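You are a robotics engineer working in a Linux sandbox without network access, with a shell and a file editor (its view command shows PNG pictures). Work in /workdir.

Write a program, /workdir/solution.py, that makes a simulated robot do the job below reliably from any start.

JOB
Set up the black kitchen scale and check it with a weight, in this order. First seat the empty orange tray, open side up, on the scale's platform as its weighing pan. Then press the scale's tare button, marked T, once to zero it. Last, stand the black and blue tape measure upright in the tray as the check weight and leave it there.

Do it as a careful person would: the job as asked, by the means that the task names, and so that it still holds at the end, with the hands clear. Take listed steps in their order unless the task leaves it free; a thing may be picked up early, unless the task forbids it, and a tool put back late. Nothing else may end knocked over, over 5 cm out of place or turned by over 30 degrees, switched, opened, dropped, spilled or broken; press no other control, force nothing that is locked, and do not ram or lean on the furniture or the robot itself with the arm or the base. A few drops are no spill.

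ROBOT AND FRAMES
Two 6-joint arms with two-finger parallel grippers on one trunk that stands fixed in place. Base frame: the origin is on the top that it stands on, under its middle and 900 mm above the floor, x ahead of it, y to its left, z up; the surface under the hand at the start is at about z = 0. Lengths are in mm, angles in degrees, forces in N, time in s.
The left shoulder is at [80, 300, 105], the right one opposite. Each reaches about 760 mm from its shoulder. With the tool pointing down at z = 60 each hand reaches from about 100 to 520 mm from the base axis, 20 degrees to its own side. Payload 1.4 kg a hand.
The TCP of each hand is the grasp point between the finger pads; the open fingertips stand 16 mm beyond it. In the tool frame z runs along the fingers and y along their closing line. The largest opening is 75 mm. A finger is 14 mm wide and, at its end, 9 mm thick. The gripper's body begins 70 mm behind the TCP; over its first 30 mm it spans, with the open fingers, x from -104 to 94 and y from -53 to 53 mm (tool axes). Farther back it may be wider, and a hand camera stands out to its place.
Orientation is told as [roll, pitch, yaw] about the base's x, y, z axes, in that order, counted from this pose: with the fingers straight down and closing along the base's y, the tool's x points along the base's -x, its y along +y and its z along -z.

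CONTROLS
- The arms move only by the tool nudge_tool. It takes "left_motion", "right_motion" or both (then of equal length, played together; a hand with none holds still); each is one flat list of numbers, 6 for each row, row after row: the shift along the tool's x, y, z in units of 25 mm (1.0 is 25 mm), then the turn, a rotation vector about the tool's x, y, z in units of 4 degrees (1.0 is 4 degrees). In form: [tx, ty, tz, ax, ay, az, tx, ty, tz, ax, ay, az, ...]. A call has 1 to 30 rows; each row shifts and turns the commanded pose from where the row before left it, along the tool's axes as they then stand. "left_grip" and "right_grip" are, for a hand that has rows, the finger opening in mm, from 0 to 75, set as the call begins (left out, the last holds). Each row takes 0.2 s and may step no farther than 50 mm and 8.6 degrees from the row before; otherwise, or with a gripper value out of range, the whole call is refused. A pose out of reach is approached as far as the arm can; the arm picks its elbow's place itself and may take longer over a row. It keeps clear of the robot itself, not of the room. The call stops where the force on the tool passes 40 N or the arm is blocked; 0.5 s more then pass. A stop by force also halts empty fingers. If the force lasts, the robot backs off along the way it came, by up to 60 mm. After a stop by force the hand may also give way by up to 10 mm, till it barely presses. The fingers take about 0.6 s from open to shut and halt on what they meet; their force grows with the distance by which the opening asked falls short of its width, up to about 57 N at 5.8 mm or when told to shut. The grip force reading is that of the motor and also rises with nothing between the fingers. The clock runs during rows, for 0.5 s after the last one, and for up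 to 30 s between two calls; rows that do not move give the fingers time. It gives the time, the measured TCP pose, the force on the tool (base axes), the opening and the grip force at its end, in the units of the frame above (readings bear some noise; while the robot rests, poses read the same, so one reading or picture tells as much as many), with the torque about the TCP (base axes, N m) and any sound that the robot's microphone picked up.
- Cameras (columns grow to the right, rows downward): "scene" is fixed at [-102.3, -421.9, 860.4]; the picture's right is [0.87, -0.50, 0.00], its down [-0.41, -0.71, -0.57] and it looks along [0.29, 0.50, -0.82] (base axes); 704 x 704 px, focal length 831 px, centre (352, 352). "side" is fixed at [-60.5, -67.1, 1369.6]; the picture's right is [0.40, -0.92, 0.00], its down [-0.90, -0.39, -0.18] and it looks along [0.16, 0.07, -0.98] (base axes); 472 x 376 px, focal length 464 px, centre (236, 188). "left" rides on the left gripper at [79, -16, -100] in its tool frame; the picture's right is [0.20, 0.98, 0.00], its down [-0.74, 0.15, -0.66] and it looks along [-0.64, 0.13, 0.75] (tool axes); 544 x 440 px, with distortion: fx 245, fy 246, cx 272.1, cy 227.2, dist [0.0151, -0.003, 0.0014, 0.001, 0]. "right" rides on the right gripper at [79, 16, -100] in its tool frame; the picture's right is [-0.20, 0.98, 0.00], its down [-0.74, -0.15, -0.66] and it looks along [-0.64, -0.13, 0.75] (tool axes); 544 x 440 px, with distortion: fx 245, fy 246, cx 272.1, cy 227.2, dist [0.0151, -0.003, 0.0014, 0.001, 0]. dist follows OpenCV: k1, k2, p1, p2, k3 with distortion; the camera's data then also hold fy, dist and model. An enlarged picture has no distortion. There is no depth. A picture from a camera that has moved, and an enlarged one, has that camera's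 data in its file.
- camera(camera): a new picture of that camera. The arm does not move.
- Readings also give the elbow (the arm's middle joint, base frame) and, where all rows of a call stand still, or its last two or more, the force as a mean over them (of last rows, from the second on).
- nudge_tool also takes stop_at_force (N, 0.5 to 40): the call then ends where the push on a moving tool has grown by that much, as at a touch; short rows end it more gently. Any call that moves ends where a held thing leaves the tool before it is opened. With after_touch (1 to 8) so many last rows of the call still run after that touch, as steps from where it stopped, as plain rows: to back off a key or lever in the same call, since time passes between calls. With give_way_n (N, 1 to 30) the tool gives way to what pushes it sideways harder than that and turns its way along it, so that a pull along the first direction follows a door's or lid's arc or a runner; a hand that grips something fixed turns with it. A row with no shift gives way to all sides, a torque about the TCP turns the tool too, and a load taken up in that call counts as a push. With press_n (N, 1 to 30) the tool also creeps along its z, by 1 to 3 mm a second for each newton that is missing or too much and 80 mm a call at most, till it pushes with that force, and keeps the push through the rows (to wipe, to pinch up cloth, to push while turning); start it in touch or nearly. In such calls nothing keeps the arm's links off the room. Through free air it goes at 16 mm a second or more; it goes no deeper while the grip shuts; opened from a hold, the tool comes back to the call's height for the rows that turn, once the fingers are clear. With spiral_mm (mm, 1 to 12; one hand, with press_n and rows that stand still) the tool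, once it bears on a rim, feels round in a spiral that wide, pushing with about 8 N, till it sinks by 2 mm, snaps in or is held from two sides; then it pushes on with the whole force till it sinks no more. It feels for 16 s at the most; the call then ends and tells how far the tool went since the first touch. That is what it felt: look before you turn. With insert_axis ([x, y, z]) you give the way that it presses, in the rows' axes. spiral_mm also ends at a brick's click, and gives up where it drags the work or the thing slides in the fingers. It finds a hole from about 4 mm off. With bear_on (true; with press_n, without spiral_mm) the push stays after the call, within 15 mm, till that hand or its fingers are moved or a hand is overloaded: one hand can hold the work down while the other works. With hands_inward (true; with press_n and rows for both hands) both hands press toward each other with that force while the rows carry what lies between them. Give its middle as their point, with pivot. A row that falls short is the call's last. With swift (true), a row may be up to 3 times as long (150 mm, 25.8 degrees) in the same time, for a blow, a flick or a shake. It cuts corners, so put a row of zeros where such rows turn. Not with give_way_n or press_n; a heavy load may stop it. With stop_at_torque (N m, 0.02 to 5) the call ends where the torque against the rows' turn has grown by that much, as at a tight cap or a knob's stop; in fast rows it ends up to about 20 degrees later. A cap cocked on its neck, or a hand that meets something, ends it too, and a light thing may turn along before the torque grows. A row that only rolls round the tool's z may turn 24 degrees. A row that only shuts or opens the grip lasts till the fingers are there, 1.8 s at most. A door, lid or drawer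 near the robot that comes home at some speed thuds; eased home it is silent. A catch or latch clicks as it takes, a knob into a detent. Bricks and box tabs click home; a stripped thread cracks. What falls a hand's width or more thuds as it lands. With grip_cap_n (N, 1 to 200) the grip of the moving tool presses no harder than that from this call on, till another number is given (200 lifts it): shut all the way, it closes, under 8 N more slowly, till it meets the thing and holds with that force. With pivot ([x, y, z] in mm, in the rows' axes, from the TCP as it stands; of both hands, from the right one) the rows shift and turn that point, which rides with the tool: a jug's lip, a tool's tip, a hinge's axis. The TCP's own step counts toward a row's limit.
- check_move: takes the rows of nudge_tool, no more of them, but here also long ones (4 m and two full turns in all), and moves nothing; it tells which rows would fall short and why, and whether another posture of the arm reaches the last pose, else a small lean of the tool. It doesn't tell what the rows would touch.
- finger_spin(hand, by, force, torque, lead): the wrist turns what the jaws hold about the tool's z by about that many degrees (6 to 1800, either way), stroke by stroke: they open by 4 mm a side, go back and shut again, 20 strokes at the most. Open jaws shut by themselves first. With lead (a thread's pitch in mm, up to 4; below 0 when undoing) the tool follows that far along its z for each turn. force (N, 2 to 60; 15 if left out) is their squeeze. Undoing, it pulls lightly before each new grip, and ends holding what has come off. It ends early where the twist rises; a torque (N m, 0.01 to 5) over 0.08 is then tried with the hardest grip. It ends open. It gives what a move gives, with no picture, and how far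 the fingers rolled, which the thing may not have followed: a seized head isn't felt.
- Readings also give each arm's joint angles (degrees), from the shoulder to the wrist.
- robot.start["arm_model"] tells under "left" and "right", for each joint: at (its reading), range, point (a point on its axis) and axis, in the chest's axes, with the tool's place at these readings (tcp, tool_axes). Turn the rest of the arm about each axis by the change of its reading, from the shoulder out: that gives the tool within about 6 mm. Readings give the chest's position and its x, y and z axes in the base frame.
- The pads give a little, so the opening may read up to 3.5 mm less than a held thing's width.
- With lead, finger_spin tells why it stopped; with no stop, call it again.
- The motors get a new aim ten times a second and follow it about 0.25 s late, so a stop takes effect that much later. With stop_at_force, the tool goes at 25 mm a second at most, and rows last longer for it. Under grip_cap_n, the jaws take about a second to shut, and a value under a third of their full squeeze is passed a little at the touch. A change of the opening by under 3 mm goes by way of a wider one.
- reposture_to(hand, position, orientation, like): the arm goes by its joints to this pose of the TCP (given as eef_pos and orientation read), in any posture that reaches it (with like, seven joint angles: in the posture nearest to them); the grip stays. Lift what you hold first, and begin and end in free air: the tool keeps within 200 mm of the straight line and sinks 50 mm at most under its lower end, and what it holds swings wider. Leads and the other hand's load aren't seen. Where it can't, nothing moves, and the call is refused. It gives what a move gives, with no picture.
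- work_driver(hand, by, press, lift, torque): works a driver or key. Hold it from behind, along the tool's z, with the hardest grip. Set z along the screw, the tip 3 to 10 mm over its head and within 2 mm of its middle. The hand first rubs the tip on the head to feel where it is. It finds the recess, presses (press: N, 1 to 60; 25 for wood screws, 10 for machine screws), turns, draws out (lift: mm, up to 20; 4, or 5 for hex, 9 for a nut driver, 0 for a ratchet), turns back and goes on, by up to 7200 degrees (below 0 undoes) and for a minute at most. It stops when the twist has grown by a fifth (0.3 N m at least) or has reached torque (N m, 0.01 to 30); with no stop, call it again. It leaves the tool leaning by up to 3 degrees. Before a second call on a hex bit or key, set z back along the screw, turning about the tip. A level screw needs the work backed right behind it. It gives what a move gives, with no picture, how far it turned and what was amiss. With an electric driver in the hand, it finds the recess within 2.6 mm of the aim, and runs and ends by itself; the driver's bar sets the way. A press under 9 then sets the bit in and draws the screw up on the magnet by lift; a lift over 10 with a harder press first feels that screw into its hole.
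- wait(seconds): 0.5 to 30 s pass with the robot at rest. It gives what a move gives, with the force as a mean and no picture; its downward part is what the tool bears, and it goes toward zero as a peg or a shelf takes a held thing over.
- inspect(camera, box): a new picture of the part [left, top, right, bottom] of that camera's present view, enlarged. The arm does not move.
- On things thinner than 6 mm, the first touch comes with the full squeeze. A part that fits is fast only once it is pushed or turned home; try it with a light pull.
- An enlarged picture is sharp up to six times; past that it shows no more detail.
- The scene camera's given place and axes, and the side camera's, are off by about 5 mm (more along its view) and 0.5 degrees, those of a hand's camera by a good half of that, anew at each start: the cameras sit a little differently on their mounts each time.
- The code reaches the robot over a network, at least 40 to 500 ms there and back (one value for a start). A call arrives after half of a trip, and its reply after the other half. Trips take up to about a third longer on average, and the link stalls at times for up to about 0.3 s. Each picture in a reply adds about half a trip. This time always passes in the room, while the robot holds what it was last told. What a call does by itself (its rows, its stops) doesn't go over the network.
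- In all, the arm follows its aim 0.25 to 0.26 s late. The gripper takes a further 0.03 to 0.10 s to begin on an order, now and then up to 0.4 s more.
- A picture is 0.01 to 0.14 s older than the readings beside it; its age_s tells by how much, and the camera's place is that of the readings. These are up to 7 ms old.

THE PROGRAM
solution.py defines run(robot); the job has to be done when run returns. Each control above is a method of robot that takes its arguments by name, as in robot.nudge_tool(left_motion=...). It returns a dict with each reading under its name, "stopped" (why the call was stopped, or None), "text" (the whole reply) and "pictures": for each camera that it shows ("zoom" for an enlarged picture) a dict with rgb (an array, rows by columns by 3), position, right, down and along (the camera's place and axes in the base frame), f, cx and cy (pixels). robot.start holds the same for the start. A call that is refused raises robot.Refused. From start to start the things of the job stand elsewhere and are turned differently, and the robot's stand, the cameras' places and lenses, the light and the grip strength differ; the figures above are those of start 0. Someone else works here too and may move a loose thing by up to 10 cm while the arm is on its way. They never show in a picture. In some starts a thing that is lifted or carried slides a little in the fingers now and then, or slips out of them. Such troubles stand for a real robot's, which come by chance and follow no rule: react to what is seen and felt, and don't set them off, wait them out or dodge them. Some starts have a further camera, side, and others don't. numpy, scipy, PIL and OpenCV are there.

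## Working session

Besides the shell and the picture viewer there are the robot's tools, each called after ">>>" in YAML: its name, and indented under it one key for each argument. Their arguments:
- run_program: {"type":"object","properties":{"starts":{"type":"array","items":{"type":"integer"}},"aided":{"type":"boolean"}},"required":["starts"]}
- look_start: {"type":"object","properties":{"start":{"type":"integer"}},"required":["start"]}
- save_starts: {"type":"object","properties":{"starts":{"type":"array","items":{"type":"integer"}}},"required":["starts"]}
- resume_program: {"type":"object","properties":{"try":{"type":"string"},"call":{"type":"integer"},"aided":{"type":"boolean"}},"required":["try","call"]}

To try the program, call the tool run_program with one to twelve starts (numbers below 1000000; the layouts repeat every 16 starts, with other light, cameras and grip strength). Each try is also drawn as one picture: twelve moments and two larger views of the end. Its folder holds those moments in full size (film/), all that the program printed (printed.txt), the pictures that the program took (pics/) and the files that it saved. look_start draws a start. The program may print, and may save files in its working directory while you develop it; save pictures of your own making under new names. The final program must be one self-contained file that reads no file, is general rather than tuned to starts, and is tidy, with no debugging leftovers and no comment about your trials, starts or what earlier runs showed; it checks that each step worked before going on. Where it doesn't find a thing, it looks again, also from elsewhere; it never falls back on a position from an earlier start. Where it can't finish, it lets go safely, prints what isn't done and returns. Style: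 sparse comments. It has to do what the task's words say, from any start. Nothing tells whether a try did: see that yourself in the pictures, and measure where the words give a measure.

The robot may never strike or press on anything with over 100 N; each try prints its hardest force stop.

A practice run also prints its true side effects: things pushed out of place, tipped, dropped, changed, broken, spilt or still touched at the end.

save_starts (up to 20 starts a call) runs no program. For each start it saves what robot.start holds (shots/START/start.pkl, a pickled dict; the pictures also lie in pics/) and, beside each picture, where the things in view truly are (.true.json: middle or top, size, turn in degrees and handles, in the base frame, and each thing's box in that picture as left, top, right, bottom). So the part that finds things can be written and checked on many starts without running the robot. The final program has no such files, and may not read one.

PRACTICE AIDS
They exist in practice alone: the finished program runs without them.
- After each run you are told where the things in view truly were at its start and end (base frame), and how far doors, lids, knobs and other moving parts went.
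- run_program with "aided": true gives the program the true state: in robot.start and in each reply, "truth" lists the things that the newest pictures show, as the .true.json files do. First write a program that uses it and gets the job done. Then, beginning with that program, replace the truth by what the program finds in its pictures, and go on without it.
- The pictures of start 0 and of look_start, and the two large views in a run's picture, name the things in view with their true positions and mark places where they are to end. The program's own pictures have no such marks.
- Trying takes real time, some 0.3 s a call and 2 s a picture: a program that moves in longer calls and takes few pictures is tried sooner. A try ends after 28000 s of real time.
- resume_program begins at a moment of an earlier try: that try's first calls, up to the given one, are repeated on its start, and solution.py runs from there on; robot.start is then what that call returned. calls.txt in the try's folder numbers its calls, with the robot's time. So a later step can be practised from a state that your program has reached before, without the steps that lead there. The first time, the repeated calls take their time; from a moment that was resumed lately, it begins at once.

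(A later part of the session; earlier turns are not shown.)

View /workdir/runs/027_start310/film.png

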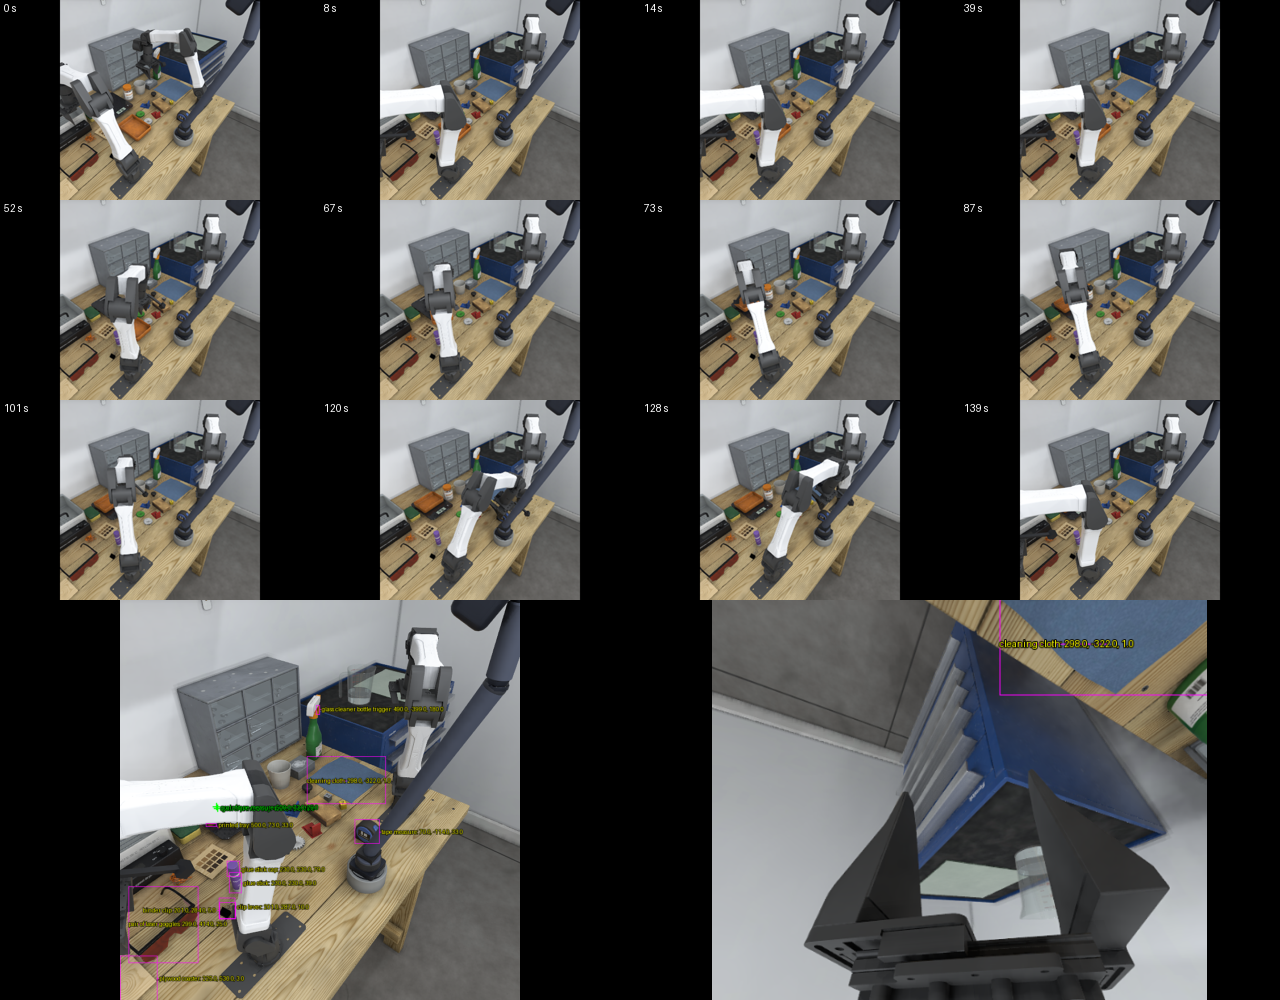

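```bash
cd /workdir/dev; wc -l p*.py; cat p3_motion.py
```

```text
  208 p1_geom.py
  369 p2_vision.py
  269 p3_motion.py
  171 p4_cell.py
  188 p5_plan.py
  269 p6_job.py
 1474 total

# ---------------------------------------------------------------- the arms

class Setback(Exception):
    """A step went wrong; the job looks again and goes on from what it finds."""


TUCKED = (-12.0, 95.0, 85.0)
CLUTTER = 42.0
ROOMY = 25.0
GUARD = 7.0
MAST_SOLIDS = [(solid, UPRIGHT) for solid in MAST_FOOT]
OPEN = 75.0
LEAST_GAP = {TRAY: 1.0, TAPE: 20.0}


class Room:
    """What one arm has to keep clear of."""

    def __init__(self, arm, poses, without=None):
        self.side, self.offsets = arm.side, arm.offsets[:6]
        self.solids = MAST_SOLIDS + [(m.solid, pose) for m, pose in poses.items() if m is not without]
        self.balls = spheres(MAST_POLE + arm.other.pieces(arm.other.parking))
        stops = [poses[m] for m in (TAPE, TRAY, SCALE) if m in poses] + [*arm.cell.vacated.values()] + [arm.origin] * bool(arm.held)
        stops = [place(pose)[:2] for pose in stops]
        self.track = np.vstack([strut(a, b, 30) for a in stops for b in stops]) if stops else np.zeros((1, 2))

    def margin(self, pieces, solids):
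        points, radii = spheres(pieces)
        nearest = (cdist(points, self.balls[0]) - self.balls[1]).min(1)
        for solid, pose in solids:
            nearest = np.minimum(nearest, distance(solid, pose, points))
        return (nearest - radii).min()

    def headroom(self, pieces):
        """Margin over clutter, which is taken to be low near the things of the job and taller away from them."""
        points, radii = spheres(pieces)
        away = cdist(points[:, :2], self.track).min(1) + radii / 2
        return (points[:, 2] - radii - CLUTTER - np.clip(1.3 * (away - 120), 0, 100)).min()

    def clearance(self, q, gap, working=False, load=()):
        """Least margin round the arm; working fingers may go down among the clutter."""
        tool, arm = forward(self.side, q), link_pieces(self.side, q)
        tips, back = finger_pieces(gap), palm_pieces(self.side, gap) + camera_pieces(self.side)
        fingers, body = moved(tool, tips + list(load)), moved(tool, back)
        (hand, thick), (own, wide) = spheres(fingers + body), spheres(arm[:2])
        if hand[:, 2].min() < 3:
            return -math.inf
        # The robot stops the hand short of the mast by its own readings; that is a hindrance, but no collision.
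        guarded = 3 * np.logaddexp(0, (self.margin(moved(forward(self.side, q - self.offsets), tips + back), MAST_SOLIDS) - GUARD) / 3)
        return min(self.margin(fingers + body + arm[1:], self.solids), self.headroom(body if working else body + fingers) + 10,
                   (cdist(hand, own) - wide - thick[:, None]).min(), guarded)


class Arm:
    """One arm. Its readings are off by joint offsets, which are learnt from what its camera sees."""

    def __init__(self, cell, side):
        self.cell, self.side = cell, side
        self.offsets = np.zeros(9)
        self.cov = np.diag([1.0, 1, 1, 2, 3, 3, 2.5, 2.5, 2.5]) ** 2
        self.learnt_at = self.joints_read
        self.held, self.hold, self.origin = None, None, None
        self.parking = self.tucked(55.0 * SIDES[side])
        self.mounted(cell.readings['pictures'][side])

    @property
    def other(self):
        return next(arm for arm in self.cell.arms if arm is not self)

    def reading(self, name):
        return self.cell.readings[f'{self.side}_{name}']

    @property
    def gap(self):
        return self.reading('finger_gap')

    @property
    def joints_read(self):
        a, s = self.reading('joint angles'), SIDES[self.side]
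        return np.array([-s * a[0], a[1], a[3], a[4], s * (a[5] - 90), s * a[6]])

    @property
    def joints(self):
        return self.joints_read + self.offsets[:6]

    @property
    def pose(self):
        return forward(self.side, self.joints)

    @property
    def load(self):
        return self.pose @ inv(self.hold)

    def pieces(self, q):
        hand = finger_pieces(self.gap) + palm_pieces(self.side, self.gap) + camera_pieces(self.side)
        return moved(forward(self.side, q), hand) + link_pieces(self.side, q)

    def slack(self, q):
        """How near any joint comes to its limit."""
        return min((q - self.offsets[:6] - JOINT_LOW).min(), (JOINT_HIGH + self.offsets[:6] - q).min())

    def solve(self, T, spare=0.0):
        """Joint angles for a pose, or None if any comes within spare of its limit."""
        q = inverse(self.side, T, 511 - 2.5 * spare)
        return q if q is not None and self.slack(q) > spare else None

    def swing(self, stops):
        """A path that runs evenly through the joints from stop to stop."""
        path = []
        for a, b in zip(stops, stops[1:]):
            poses = [forward(self.side, q) for q in np.linspace(a, b, 7)]
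            steps = 6 * max(max(d / 40, t / 7.5) for d, t in map(apart, poses, poses[1:]))
            path += list(np.linspace(a, b, 2 + int(steps))[1:])
        return path

    def glide(self, start, end, step, via=(), spare=0.0):
        """A path along straight lines that turns the tool the way round that its wrist allows, or None."""
        a, b = inverse(self.side, start, 516), self.solve(end, spare)
        if a is None or b is None:
            return None
        yaw = (b - a)[[0, 5]].sum()
        rest = turn('z', -yaw) @ end
        corners = np.array([place(start), *via, place(end)])
        along = np.r_[0, np.cumsum(np.linalg.norm(np.diff(corners, axis=0), axis=1) + 1e-6)]
        path = []
        for s in np.linspace(0, 1, 2 + int(max(along[-1] / step, max(abs(yaw), apart(start, end)[1]) * 4 / step)))[1:]:
            T = turn('z', s * yaw) @ blend(start, rest, s)
            T[:3, 3] = [np.interp(s * along[-1], along, c) for c in corners.T]
            path.append(self.solve(T, min(spare - 1, 2)))
        return None if any(q is None for q in path) else path

    def rows(self, path):
        if path is None:
            raise Setback(f'the {self.side} hand cannot get there')
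        poses = [forward(self.side, q) for q in [self.joints_read, *np.clip(np.array(path) - self.offsets[:6], JOINT_LOW, JOINT_HIGH)]]
        rows = []
        for a, b in zip(poses, poses[1:]):
            d, t = apart(a, b)
            stops = [blend(a, b, s) for s in np.linspace(0, 1, 2 + int(max(d / 48, t / 8.3)))]
            rows += [np.r_[place(inv(p) @ n) / 25, rotvec(p, n) / 4] for p, n in zip(stops, stops[1:])]
        return rows

    def nudge(self, rows, gap=None, **options):
        if gap is not None:
            options[f'{self.side}_grip'] = float(min(gap, OPEN))
        stopped = self.cell.call('nudge_tool', **{f'{self.side}_motion': [float(v) for v in np.ravel(rows)]}, **options)['stopped']
        if self.held and self.gap < LEAST_GAP[self.held]:
            raise Setback(f'the {self.held.name} slipped out of the fingers')
        return stopped

    def follow(self, path, gap=None, chunk=12, **options):
        if path is None:
            raise Setback(f'the {self.side} hand cannot get there')
        for part in np.array_split(np.array(path), math.ceil(len(path) / chunk)):
            stopped = self.nudge(self.rows(part)[:30], gap, **options)
            gap = None
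            if stopped:
                raise Setback(f'the {self.side} arm was stopped: {stopped}')
        if apart(self.pose, forward(self.side, path[-1]))[0] > 30:
            raise Setback(f'the {self.side} hand fell short')

    def go(self, T, step=20.0, gap=None, **options):
        self.follow(self.glide(self.pose, T, step), gap, **options)

    def settle(self, T, within=2.0):
        for _ in range(2):
            if max(apart(self.pose, T)) > within:
                self.go(T, 10)

    def upward(self, height):
        """The row that moves the tool straight up."""
        return np.r_[self.pose[2, :3] * height / 25, 0, 0, 0]

    def lower(self, T):
        """Go down in short steps to a pose, or until something bears the tool."""
        free = self.reading('contact_force')[2]
        for _ in range(20):
            height, force = place(self.pose)[2] - place(T)[2], self.reading('contact_force')[2]
            if height < 1.5 or force > max(free + 3, 0.5):
                break
            free = min(free, force)
            self.nudge(self.rows(self.glide(self.pose, shift(z=max(height - 5, 0)) @ T, 10))[:27] + [np.zeros(6)] * 3)

    def withdraw(self):
        """Back off along the fingers, leaning the hand if the wrist needs it."""
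        ends = (self.pose @ shift(z=-back) @ turn('y', -tilt) for back in (50, 35, 20) for tilt in (0, 6, 12))
        self.follow(next(filter(None, (self.glide(self.pose, end, 12) for end in ends)), None))

    def grip(self, gap):
        self.nudge(np.zeros((4, 6)), gap)

    @staticmethod
    def tucked(azimuth, roll=0.0):
        return np.array([azimuth, *TUCKED, 0.0, roll])

    def way_out(self, room, q, gap):
        """Small steps of the joints from q toward more room."""
        steps, trail = np.array([(*s, 0, 0) for s in itertools.product((-2, 0, 2), (-2, 0, 2), (-3, 0, 3), (-3, 0, 3))]), [q]
        while room.clearance(trail[-1], gap) < ROOMY and len(trail) < 12:
            trail.append(max(trail[-1] + steps, key=lambda p: room.clearance(p, gap) + 5 * min(self.slack(p) - 2, 0)))
        return trail

    def travel(self, goal, gap=None):
        """Move the empty hand to the joint angles goal by the shortest of a few ways that leaves enough room."""
        if goal is None:
            raise Setback(f'the {self.side} hand cannot get there')
        if goal is not self.parking:
            self.other.park()
        room, wide = Room(self, self.cell.poses), max(self.gap, gap or 0)
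        out, back = self.way_out(room, self.joints, wide), self.way_out(room, goal, wide)[::-1]
        a, b = out[-1], back[0]
        middle = (a + b) / 2
        ends, high = (self.tucked(a[0], a[5]), self.tucked(b[0], b[5])), self.tucked(middle[0], middle[5])
        ways = [[], [(middle + high) / 2], [high], [(a + ends[0]) / 2, (b + ends[1]) / 2], ends,
                [ends[0], self.tucked(a[0]), self.tucked(b[0]), ends[1]]]
        paths = [self.swing([a, *way, b]) for way in ways]
        enough = min(ROOMY + 10, room.clearance(a, wide) - 2, room.clearance(b, wide) - 2)
        margins = [min(enough, *(room.clearance(q, wide) for q in path)) for path in paths]
        if max(margins) < min(enough, 5):
            raise Setback(f'no free way for the {self.side} arm')
        self.follow(out[1:] + paths[int(np.argmax(margins))] + back[1:], gap)

    def park(self):
        """Get out of the way; tells whether that took a move."""
        away = np.abs(self.joints - self.parking).max() > 12
        if away:
            self.travel(self.parking)
        return away

    def mounted(self, picture, tone=None):
        """A view with the camera's place on the tool, whose error is learnt from where it shows the open fingers."""
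        view, (roll, pitch, yaw) = View(picture, tone), self.reading('orientation')
        view.mount = inv(shift(*self.reading('eef_pos')) @ turn('z', yaw) @ turn('y', pitch) @ turn('x', roll) @ DOWN) @ view.pose
        def poses(x):
            return UPRIGHT, shift(*self.offsets[6:] + x[6:9]) @ view.mount @ twist(x[9:])
        if tone is None and self.gap > OPEN - 10 and self.cov[6:, 6:].trace() > 0.6:
            found = fit(view, finger_model(self.gap), poses, block_diag(self.cov, 0.1 * np.eye(3)), searches=(7, 5, 3, 2), noise=0.8)
            note('mount', self.side, found.x[6:], found.length, found.support, found.cov[6:9, 6:9].trace())
            if found.length > 170:
                self.offsets, self.cov = self.offsets + found.x[:9], found.cov[:9, :9]
        return view

    def view(self, box=None, tone=None):
        """A picture of the hand's camera, placed where the camera is believed to be."""
        if box is None:
            picture = self.cell.call('camera', camera=self.side)['pictures'][self.side]
        else:
            picture = self.cell.call('inspect', camera=self.side, box=box)['pictures']['zoom']
        view = self.mounted(picture, tone)
        view.pose = self.camera(view, self.offsets)
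        own = self.pieces(self.joints)
        return view.behind(own[:4], 4).behind(own[7:9] + self.other.pieces(self.other.joints) + MAST_POLE, 8)

    def camera(self, view, offsets):
        return forward(self.side, self.joints_read + offsets[:6]) @ shift(*offsets[6:]) @ view.mount

    def measure(self, view, model, pose, spread, start):
        """Fit a thing that is expected at pose, together with the arm's offsets and their scatter."""
        def poses(x):
            return displaced(model, pose, x), self.camera(view, self.offsets + x[6:15]) @ shift(*x[15:18]) @ twist(x[18:])
        travel = np.abs(self.joints_read - self.learnt_at)
        drift = np.r_[0.15 + 0.015 * travel + 0.006 * travel.max(), 0, 0, 0]
        cov = block_diag(np.diag(spread) ** 2, self.cov + np.diag(drift) ** 2, np.diag([1.2] * 3 + [0.5] * 3) ** 2)
        return fit(view, model, poses, cov, displacement(model, pose, start))

    def learn(self, view, found):
        self.offsets, self.cov, self.learnt_at = self.offsets + found.x[6:15], found.cov[6:15, 6:15], self.joints_read
        view.pose = self.camera(view, self.offsets)
```

```bash
cd /workdir/dev; cat p6_job.py
```

```text
# ---------------------------------------------------------------- the job

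MOST_STEPS, MOST_REPEATS = 20, 5


def approach(cell, model, options):
    """Bring a hand close over a thing, planning anew whenever it turns out to lie elsewhere."""
    for _ in range(5):
        plan, planned = choose(cell, model, options), cell.poses[model]
        arm, hold = plan.arm, plan.hold
        near = hold.entry @ shift(z=-(42 if model is TRAY else 50 if hold.entry is hold.pose else 35))
        cell.failed_grips.append((arm, planned @ hold.pose))
        arm.travel(arm.solve(ease(arm, Room(arm, cell.poses, model), planned @ hold.entry, hold.gap)[1]), hold.gap)
        for close in (False, True):
            cell.look(arm, model)
            off, angle = apart(planned, cell.poses[model])
            room = room_to_pick(arm, Room(arm, cell.poses, model), cell.poses[model], hold)
            if off > 25 or angle > 10 or room < min(plan.room - 2, 3):
                cell.failed_grips.pop()
                if close:
                    arm.withdraw()
                break
            arm.settle(cell.poses[model] @ near)
        else:
            return plan
    raise Setback(f'the {model.name} does not stay in place')


def pick(cell, model, options):
    plan = approach(cell, model, options)
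    arm, hold = plan.arm, plan.hold
    if hold.entry is not hold.pose:
        arm.go(cell.poses[model] @ hold.entry, 6, stop_at_force=16)
        cell.look(arm, model)
        arm.settle(cell.poses[model] @ hold.entry, 1.0)
    pose, cell.spreads[model] = cell.poses[model], UNKNOWN
    arm.go(pose @ hold.pose, 6, stop_at_force=16)
    if apart(arm.pose, pose @ hold.pose)[0] > 8:
        raise Setback(f'the fingers did not get round the {model.name}')
    arm.grip(0)
    note('gripped', arm.gap, place(inv(pose) @ arm.pose))
    if arm.gap < LEAST_GAP[model]:
        raise Setback(f'the fingers missed the {model.name}')
    cell.failed_grips.pop()
    del cell.poses[model]
    if lean(pose) < 3 and place(pose)[2] < 3:
        cell.vacated[model] = pose
    arm.held, arm.hold, arm.origin = model, inv(pose) @ arm.pose, pose
    arm.go(lifted(model, pose) @ arm.hold, 12)
    return plan


def check_hold(arm, view):
    """Measure how the tray sits in the fingers, where it may have slid or swung about their closing line."""
    def poses(x):
        return arm.pose @ shift(*x[:3]) @ twist(x[3:]) @ inv(arm.hold), view.pose
    starts = [(along, 0, out, 0, angle, 0) for along in (0, -15, 15) for out in (0, 10) for angle in (0, -15, 15)]
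    found = max((fit(view, TRAY, poses, np.diag([12.0, 3, 8, 3, 15, 2]) ** 2, start) for start in starts),
                key=lambda f: strength(f) - 2 * f.surprise)
    note('held', arm.side, TRAY, f'{found.x} gap {arm.gap}', found, view)
    if convincing(TRAY, found, True):
        arm.hold = inv(found.pose) @ arm.pose


def put(cell, arm, gap, options, seat=None):
    """Carry the held thing to a seat, set it down there and let go."""
    model, arrived = arm.held, False
    for _ in range(5):
        view = arm.view() if model is TRAY or arrived and seat.base else None
        if model is TRAY:
            check_hold(arm, view)
        if arrived and seat.base and not cell.track(arm, view, seat.base):
            cell.spreads[seat.base] = UNKNOWN
            raise Setback(f'the {seat.base.name} is not where it was')
        if seat is None or not placings(arm, Room(arm, cell.poses, model), model, Hold(arm.hold, arm.hold, gap, 0), [seat], (0,)):
            seat, arrived = choose_seat(arm, gap, options), False
        above = lifted(model, goal(cell, seat))
        if arrived and max(apart(arm.load, above)) < 25:
            break
        # The wrist sags anew as it tilts, so such a way is corrected more often.
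        arm.follow(carry_path(arm, model, arm.hold, arm.load, above), chunk=7 if abs(lean(above) - lean(arm.load)) < 25 else 2)
        arrived = True
    else:
        raise Setback(f'the {model.name} does not stay in the fingers')
    end = goal(cell, seat) @ arm.hold
    arm.go(shift(z=16) @ end, 10)
    arm.lower(end if model is TRAY else shift(z=-7) @ end)
    note('set down', place(arm.load) - place(goal(cell, seat)), arm.reading('contact_force'))
    release(cell, arm, gap)


def release(cell, arm, gap):
    model = arm.held
    cell.poses[model], cell.spreads[model], arm.held = cell.levelled(model, arm.load), UNKNOWN, None
    arm.grip(gap)
    arm.withdraw()


def move(cell, model, options):
    """Take a thing to one of these seats or, failing that, to a place where it can be gripped anew."""
    cell.dropped.discard(model)
    plan = pick(cell, model, options + stopovers(cell, model))
    put(cell, plan.arm, plan.hold.gap, options + stopovers(cell, model), plan.seat)
    cell.askew.discard(model)


def examine(cell, *models, aslant=0):
    """Go and look at things from close by."""
    arm, joints = viewpoint(cell, models[0], aslant)
    if np.abs(joints - arm.joints).max() > 6 or arm.gap < OPEN - 10:
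        arm.travel(joints, OPEN)
    return arm, cell.look(arm, *models)


def on_scale(cell):
    return [model for model in (SCALE, TRAY, TAPE) if model in cell.poses and cell.covers(SCALE, place(cell.poses[model]))]


def press(cell):
    arm, touch = press_pose(cell)
    arm.travel(arm.solve(cell.poses[SCALE] @ touch @ shift(z=-50)), 0)
    for _ in range(4):
        cell.look(arm, SCALE, TRAY)
        if not tray_seated(cell, 13):
            cell.spreads[TRAY] = UNKNOWN
            raise Setback('the tray no longer sits on the platform')
        above = shift(z=14) @ cell.poses[SCALE] @ touch
        if apart(arm.pose, above)[0] < 8:
            break
        arm.go(above)
    else:
        raise Setback('the fingers do not come over the tare button')
    arm.settle(above)
    note('above', place(arm.pose) - place(above))
    cell.pressed = True
    arm.nudge([arm.upward(-2.5)] * 11 + [arm.upward(10)] * 3, stop_at_force=8, after_touch=3)
    cell.clicked = 'click' in cell.readings['text']
    note('pressed', cell.clicked, place(arm.pose), [l for l in cell.readings['text'].split('\n') if 'touch' in l])
    arm.withdraw()


def tare(cell):
    """Press the button, and again only if the display shows that the press did not take."""
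    if not cell.pressed:
        press(cell)
    shown = []
    for aslant in (0, 30, -30):
        arm, view = examine(cell, *on_scale(cell), aslant=aslant)
        box = view.box(carry(cell.poses[SCALE], DISPLAY.mean(0)), 50)
        shown.append(box and read_display(arm.view(box, view.tone), cell.poses[SCALE]))
        note('digits', shown)
        if shown[-1] == 1 or shown[-1] and not cell.clicked:
            break
    cell.tared = cell.pressed = 1 in shown or cell.clicked and not any(shown)
    if not cell.tared:
        raise Setback('the scale does not show zero')


def tray_seated(cell, slack=9):
    """Whether the tray sits on the platform; once the scale is zeroed, a somewhat larger offset is left alone."""
    if TRAY not in cell.poses or SCALE not in cell.poses:
        return False
    pose, slack = inv(cell.poses[SCALE] @ PLATFORM) @ cell.poses[TRAY], 15 if cell.pressed else slack
    return math.hypot(*place(pose)) < slack and lean(pose) < 4 and abs((heading(pose) + 45) % 90 - 45) < slack


def tape_standing(cell):
    if TAPE not in cell.poses or TRAY not in cell.poses:
        return False
    pose = inv(cell.poses[TRAY]) @ cell.poses[TAPE]
    x, y, _ = np.abs(carry(pose, outline(TAPE)[0].points)).max(0)
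    return lean(pose) < 10 and x < TRAY.solid.length / 2 + 3 and y < TRAY.solid.width / 2 + 3


def undone(cell):
    steps = (('the tray is not seated on the platform', tray_seated(cell)), ('the scale is not zeroed', cell.tared),
             ('the tape measure does not stand in the tray', tape_standing(cell)))
    return [text for text, done in steps if not done]


def free_hands(cell):
    """After a setback, put down what is still held and back the fingers off."""
    for arm in cell.arms:
        if arm.held and arm.gap >= LEAST_GAP[arm.held]:
            put(cell, arm, arm.gap + 25, stopovers(cell, arm.held) + [Seat(None, arm.origin, 50)])
        elif arm.held:
            cell.dropped.add(arm.held)
            cell.askew |= cell.dropped & {TRAY}
            release(cell, arm, OPEN)
        elif place(arm.pose)[2] < 90:
            arm.grip(max(arm.gap, 32))
            arm.withdraw()


def look_back(cell):
    """With the arms out of the way, tell whether the fixed cameras show the work as it was left."""
    for arm in cell.arms:
        arm.park()
    left, cell.looked_back = dict(cell.poses), True
    if cell.survey((TRAY, TAPE)) or any(apart(left[model], cell.poses[model])[0] > 22 for model in (TRAY, TAPE)):
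        cell.spreads[TRAY] = cell.spreads[TAPE] = UNKNOWN
        return False
    cell.poses = left
    return True


def advance(cell):
    """Check what is in doubt and take the next step; tells whether the job is done."""
    cell.find(SCALE, TRAY, *[TAPE] * cell.tared)
    if any(cell.spreads[model] is not CLOSE for model in on_scale(cell)):
        examine(cell, *on_scale(cell))
    for model in (TRAY, TAPE):
        if model in cell.poses and cell.spreads[model] is UNKNOWN:
            examine(cell, model)
    note('state', undone(cell), place(inv(cell.poses[SCALE] @ PLATFORM) @ cell.poses[TRAY]))
    if not tray_seated(cell) or TRAY in cell.dropped:
        if TAPE in cell.poses and cell.covers(TRAY, place(cell.poses[TAPE])):
            move(cell, TAPE, laid_out(cell))
        else:
            # The zero is read again afterwards, unless the tape measure weighs on the scale.
            cell.tared = cell.tared and TAPE in on_scale(cell)
            move(cell, TRAY, seats(TRAY))
    elif not cell.tared:
        tare(cell)
    elif not tape_standing(cell) or TAPE in cell.dropped:
        move(cell, TAPE, seats(TAPE) + laid_out(cell))
    else:
        return cell.looked_back or look_back(cell)
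    return False


def finish(cell):
    """Leave nothing in the fingers, and the arms out of the way."""
    for arm in cell.arms:
        with suppress(Setback):
            if arm.held:
                arm.lower(shift(z=-lowest(arm.held, arm.load)) @ arm.pose)
        with suppress(Setback):
            if arm.held:
                release(cell, arm, arm.gap + 25)
    for arm in cell.arms:
        with suppress(Setback):
            arm.park()


def run(robot):
    cell = Cell(robot)
    with suppress(Setback):
        for arm in cell.arms:
            arm.follow(arm.swing([arm.joints, arm.tucked(arm.joints[0]), arm.parking]), chunk=25)
        cell.survey((JAR, GLUE_STICK, SCALE, TRAY, TAPE))
    upset, setbacks = False, Counter()
    for _ in range(MOST_STEPS):
        try:
            if upset:
                free_hands(cell)
                upset = False
            if advance(cell):
                break
        except Setback as setback:
            note('SETBACK', str(setback))
            print(f'Setback: {setback}.')
            upset = True
            setbacks[str(setback)] += 1
            if max(setbacks.values()) == MOST_REPEATS:
                break
    finish(cell)
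    print('Not done: ' + '; '.join(undone(cell)) + '.' if undone(cell) else 'Done.')
```

```bash
cd /workdir/dev; cat p5_plan.py; cat ../runs/027_start310/printed.txt; tail -15 ../runs/027_start310/calls.txt | cut -c1-260
```

```text
# ---------------------------------------------------------------- planning

# A hold is the tool's pose in the thing's frame; the fingers come down at entry and go on to it from there.
Hold = namedtuple('Hold', 'pose entry gap cost')
# A seat is the thing's pose in the frame of base, or on the bench if that is None.
Seat = namedtuple('Seat', 'base pose cost')
Plan = namedtuple('Plan', 'score room arm hold seat')
CARRY_HEIGHT = 60.0
TIPS = -10, 10, -18, 18


def holds(model, pose):
    if model is TRAY:
        walls = (0, 53, 0), (180, 53, 0), (90, 73.5, 15), (270, 73.5, 15)
        spots = [(turn('z', yaw) @ shift(0, out, 31), 32.0, cost) for yaw, out, cost in walls]
    else:
        spots = [(shift(z=42), 68.0, 0), (shift(z=52), 54.0, 8), (shift(-8, 0, 44), 60.0, 8), (shift(8, 0, 44), 60.0, 8)]
        spots += [(shift(z=32.5) @ turn('x', angle) @ shift(z=9), OPEN, 10) for angle in (-90, 90)]
    ways = [(spot @ pointing(yaw, tilt), 0, gap, cost + 0.1 * abs(tilt))
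            for spot, gap, cost in spots for yaw in (0, 180) for tilt in range(-10, 40, 5)]
    if model is TAPE:
        ways += [(shift(0, aside, 27) @ pointing(yaw, tilt) @ shift(z=-7), 38, OPEN, 15 + 0.06 * aside ** 2)
                 for aside in (-10, -5, 0, 5, 10) for yaw in (90, 270) for tilt in range(-70, 75, 5)]
    return [Hold(T, shift(z=lead) @ T if lead else T, gap, cost) for T, lead, gap, cost in ways if lean(pose @ T) > 125]


def seats(model):
    """Where a thing is to end."""
    if model is TRAY:
        return [Seat(SCALE, PLATFORM @ turn('z', yaw), 0 if yaw % 180 else 4) for yaw in range(0, 360, 90)]
    return [Seat(TRAY, shift(z=TRAY_FLOOR) @ turn('z', yaw), 3 * abs(math.sin(math.radians(yaw)))) for yaw in range(0, 360, 15)]


def stopovers(cell, model):
    """Bare places on the bench where a thing can be put down to be gripped anew; one where it has been is the last resort."""
    options = [Seat(None, cell.vacated[model], 70)] if model in cell.vacated else []
    if model is TAPE and TRAY in cell.vacated:
        spot = cell.vacated[TRAY]
        been = any(apart(spot, known[model])[0] < 60 for known in (cell.poses, cell.vacated) if model in known)
        options += [Seat(None, spot @ turn('z', yaw), 70 if been else 30) for yaw in range(0, 360, 30)]
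    return options


def tipped(model, seat, hold, angle):
    """The seat tipped about the fingers' closing line onto an edge, from where the thing settles by itself."""
    pose = displaced(model, seat.pose, np.r_[0, 0, 0, angle * (seat.pose @ hold)[:3, 1]])
    return Seat(seat.base, shift(z=lowest(model, seat.pose) - lowest(model, pose)) @ pose, seat.cost + abs(angle))


def goal(cell, seat):
    return seat.pose if seat.base is None else cell.poses[seat.base] @ seat.pose


def lifted(model, pose):
    """Where a carry begins or ends; the tape measure has to clear the tray's rim as well."""
    return shift(z=CARRY_HEIGHT - (lowest(model, pose) if model is TRAY else 0)) @ pose


def ease(arm, room, T, gap, backs=(90, 70, 50)):
    """Clearance at a working pose and on the way back from it along the fingers, and the pose at the end of that way."""
    q = arm.solve(T, 4)
    for back in backs if q is not None else ():
        hover = T @ shift(z=-back)
        up = arm.solve(hover, 4)
        if up is not None:
            return min(ROOMY, room.clearance(q, gap, True), room.clearance(up, gap, True)) - 0.1 * (backs[0] - back), hover
    return -math.inf, None


def carry_path(arm, model, hold, start, end, spare=0.0):
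    """The lowest way with enough room from one pose of a held thing to another, if possible not over the tare button."""
    room, load = Room(arm, arm.cell.poses, model), moved(inv(hold), outline(model))
    a, b = place(start @ hold), place(end @ hold)
    across = np.cross(b - a, (0, 0, 1)) / max(math.dist(a[:2], b[:2]), 1)
    button = place(arm.cell.poses[SCALE] @ BUTTON)[:2] if SCALE in arm.cell.poses else np.full(2, math.inf)
    best = min(room.clearance(arm.joints, 30, load=load) - 3, 0) if arm.held else 0.0, None
    for aside, up in itertools.product((0, 40, -40, 80, -80, 130, -130, 190, -190), (0, 25, 55)):
        if abs(aside) > 80 and best[0] > 5:
            break
        bend = aside * across + (0, 0, up)
        path = arm.glide(start @ hold, end @ hold, 22, (a + 0.25 * (b - a) + bend, a + 0.75 * (b - a) + bend), spare)
        if path:
            margin = min(ROOMY, *(room.clearance(q, 30, load=load) for q in path[:-1] or path))
            wide = min(math.dist(place(forward(arm.side, q) @ inv(hold))[:2], button) for q in path)
            strain = 1 + 0.2 * max(5 - min(map(arm.slack, path)), 0) + 0.006 * max(60 - wide, 0)
            best = max(best, ((margin - 0.08 * up - 0.03 * abs(aside)) / strain, path), key=lambda b: b[0])
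    return best[1]


def placings(arm, room, model, hold, options, angles):
    """The seats that the hand reaches with this hold, each with its clearance."""
    options = [tipped(model, seat, hold.pose, angle) if angle else seat for seat in options for angle in angles]
    rated = [(ease(arm, room, goal(arm.cell, seat) @ hold.pose, hold.gap, (60, 50))[0], seat) for seat in options]
    return [(put, seat) for put, seat in rated if put > 0]


def room_to_pick(arm, room, pose, hold):
    return min(ease(arm, room, pose @ T, hold.gap)[0] for T in (hold.pose, hold.entry))


def merit(pick, put):
    return min(pick, put) + 0.3 * (pick + put) + 10 * math.log(min(pick, put, 10) / 10)


def plans(cell, model, pose, options, angles):
    """Plans from the best down; the seats of a hold are rated only once it could be the best."""
    rooms, queue = {arm: Room(arm, cell.poses, model) for arm in cell.arms}, []
    for arm, hold in itertools.product(cell.arms, holds(model, pose)):
        pick = room_to_pick(arm, rooms[arm], pose, hold)
        failed = sum(40 / (1 + (math.hypot(*apart(T, pose @ hold.pose)) / 20) ** 2) for by, T in cell.failed_grips if by is arm)
        if pick > 0:
            queue.append(Plan(merit(pick, ROOMY) - hold.cost - failed, pick, arm, hold, None))
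    while queue:
        queue.sort(key=lambda plan: plan.score)
        plan = queue.pop()
        if plan.seat:
            yield plan
        else:
            queue += [plan._replace(score=plan.score - merit(plan.room, ROOMY) + merit(plan.room, put) - seat.cost, seat=seat)
                      for put, seat in placings(plan.arm, rooms[plan.arm], model, plan.hold, options, angles)]


def laid_out(cell):
    """Ways to lay a tape measure that has fallen over on the tray's old place, such that it can be stood up from there."""
    def prospect(pose):
        return next((plan.score for plan in plans(cell, TAPE, pose, seats(TAPE), TIPS)), -math.inf)
    pose = cell.poses[TAPE]
    if lean(pose) < 45 or TRAY not in cell.vacated:
        return []
    spot = shift(*place(cell.vacated[TRAY]))
    if math.dist(carry(pose, TAPE.middle), place(spot)) < 35 and prospect(pose) > -50:
        return []
    options = [spot @ turn('z', yaw) @ nearest_stance(TAPE, pose) for yaw in range(0, 360, 30)]
    return [Seat(None, pose, -30 - score) for pose, score in zip(options, map(prospect, options)) if score > -40]


def choose(cell, model, options):
    """The best arm, hold and seat; a thing is set down tipped only if nothing else can be done."""
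    start = lifted(model, cell.poses[model])
    for angles in (0,), TIPS:
        for plan in itertools.islice(plans(cell, model, cell.poses[model], options, angles), 30):
            if carry_path(plan.arm, model, plan.hold.pose, start, lifted(model, goal(cell, plan.seat)), 6):
                note('plan', plan.arm.side, model, plan.score, plan.room, plan, None)
                return plan
    cell.spreads[model] = UNKNOWN
    raise Setback(f'no way found to move the {model.name}')


def choose_seat(arm, gap, options):
    """The best seat for what the hand holds, as it holds it, and the way there."""
    cell, model = arm.cell, arm.held
    rated = placings(arm, Room(arm, cell.poses, model), model, Hold(arm.hold, arm.hold, gap, 0), options, (0, *TIPS))
    for _, seat in sorted(rated, key=lambda r: r[1].cost - r[0] + 0.1 * apart(arm.load, goal(cell, r[1]))[1])[:8]:
        if carry_path(arm, model, arm.hold, arm.load, lifted(model, goal(cell, seat))):
            note('seat', seat.base, place(seat.pose), heading(seat.pose), lean(seat.pose))
            return seat
    raise Setback(f'no place found to put the {model.name} down')


def viewpoint(cell, model, aslant=0):
    """The arm and its joint angles for a clear look at a thing; the scale is seen from its front, turned by aslant."""
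    middle, best = shift(*carry(cell.poses[model], model.middle)), (0.0, None, None)
    for arm in cell.arms:
        room, effort = Room(arm, cell.poses), 0.02 * math.dist(place(arm.pose), place(middle))
        for yaw, tilt in itertools.product(range(-180, 180, 15), range(0, 40, 5)):
            q = arm.solve(middle @ pointing(yaw, tilt) @ shift(0.25 * model.radius, 0, -130), 4)
            if q is not None:
                awry = abs((yaw - aslant - heading(cell.poses[model]) + 180) % 360 - 180) if model is SCALE else abs(q[5])
                score = min(room.clearance(q, OPEN), 40) + 20 - 0.3 * tilt - 0.2 * awry - effort
                best = max(best, (score, arm, q), key=lambda b: b[0])
    if best[1] is None:
        raise Setback(f'no hand can get a view of the {model.name}')
    return best[1:]


def press_pose(cell):
    """The arm and its tool's pose, in the scale's frame, with the shut fingertips on the tare button."""
    best = 0.0, None, None
    for arm in cell.arms:
        room, effort = Room(arm, cell.poses, SCALE), 0.02 * math.dist(place(arm.pose), place(cell.poses[SCALE]))
        for yaw, tilt in itertools.product(range(-180, 180, 15), range(0, 30, 5)):
            press = BUTTON @ pointing(yaw, tilt) @ shift(-min(tilt, 5), 0, -FINGERTIP)
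            score = ease(arm, room, cell.poses[SCALE] @ press, 0, (70, 50))[0] + 10 - 0.3 * tilt - 0.12 * abs(yaw) - effort
            best = max(best, (score, arm, press), key=lambda b: b[0])
    if best[1] is None:
        raise Setback('no hand can get at the tare button')
    return best[1:]
Setback: the tape measure slipped out of the fingers.
Setback: no free way for the left arm.
Setback: no free way for the left arm.
Setback: no free way for the left arm.
Setback: no free way for the left arm.
Setback: no free way for the left arm.
Not done: the tape measure does not stand in the tray.
48 102.8 s camera
49 103.9 s inspect
50 112.3 s nudge_tool
51 112.7 s camera
52 114.9 s nudge_tool
53 116.0 s nudge_tool
54 116.3 s camera
55 120.0 s nudge_tool
56 122.0 s nudge_tool
57 124.1 s nudge_tool
58 126.2 s nudge_tool
59 127.4 s nudge_tool
60 133.8 s nudge_tool
61 136.2 s nudge_tool
62 138.7 s nudge_tool
```

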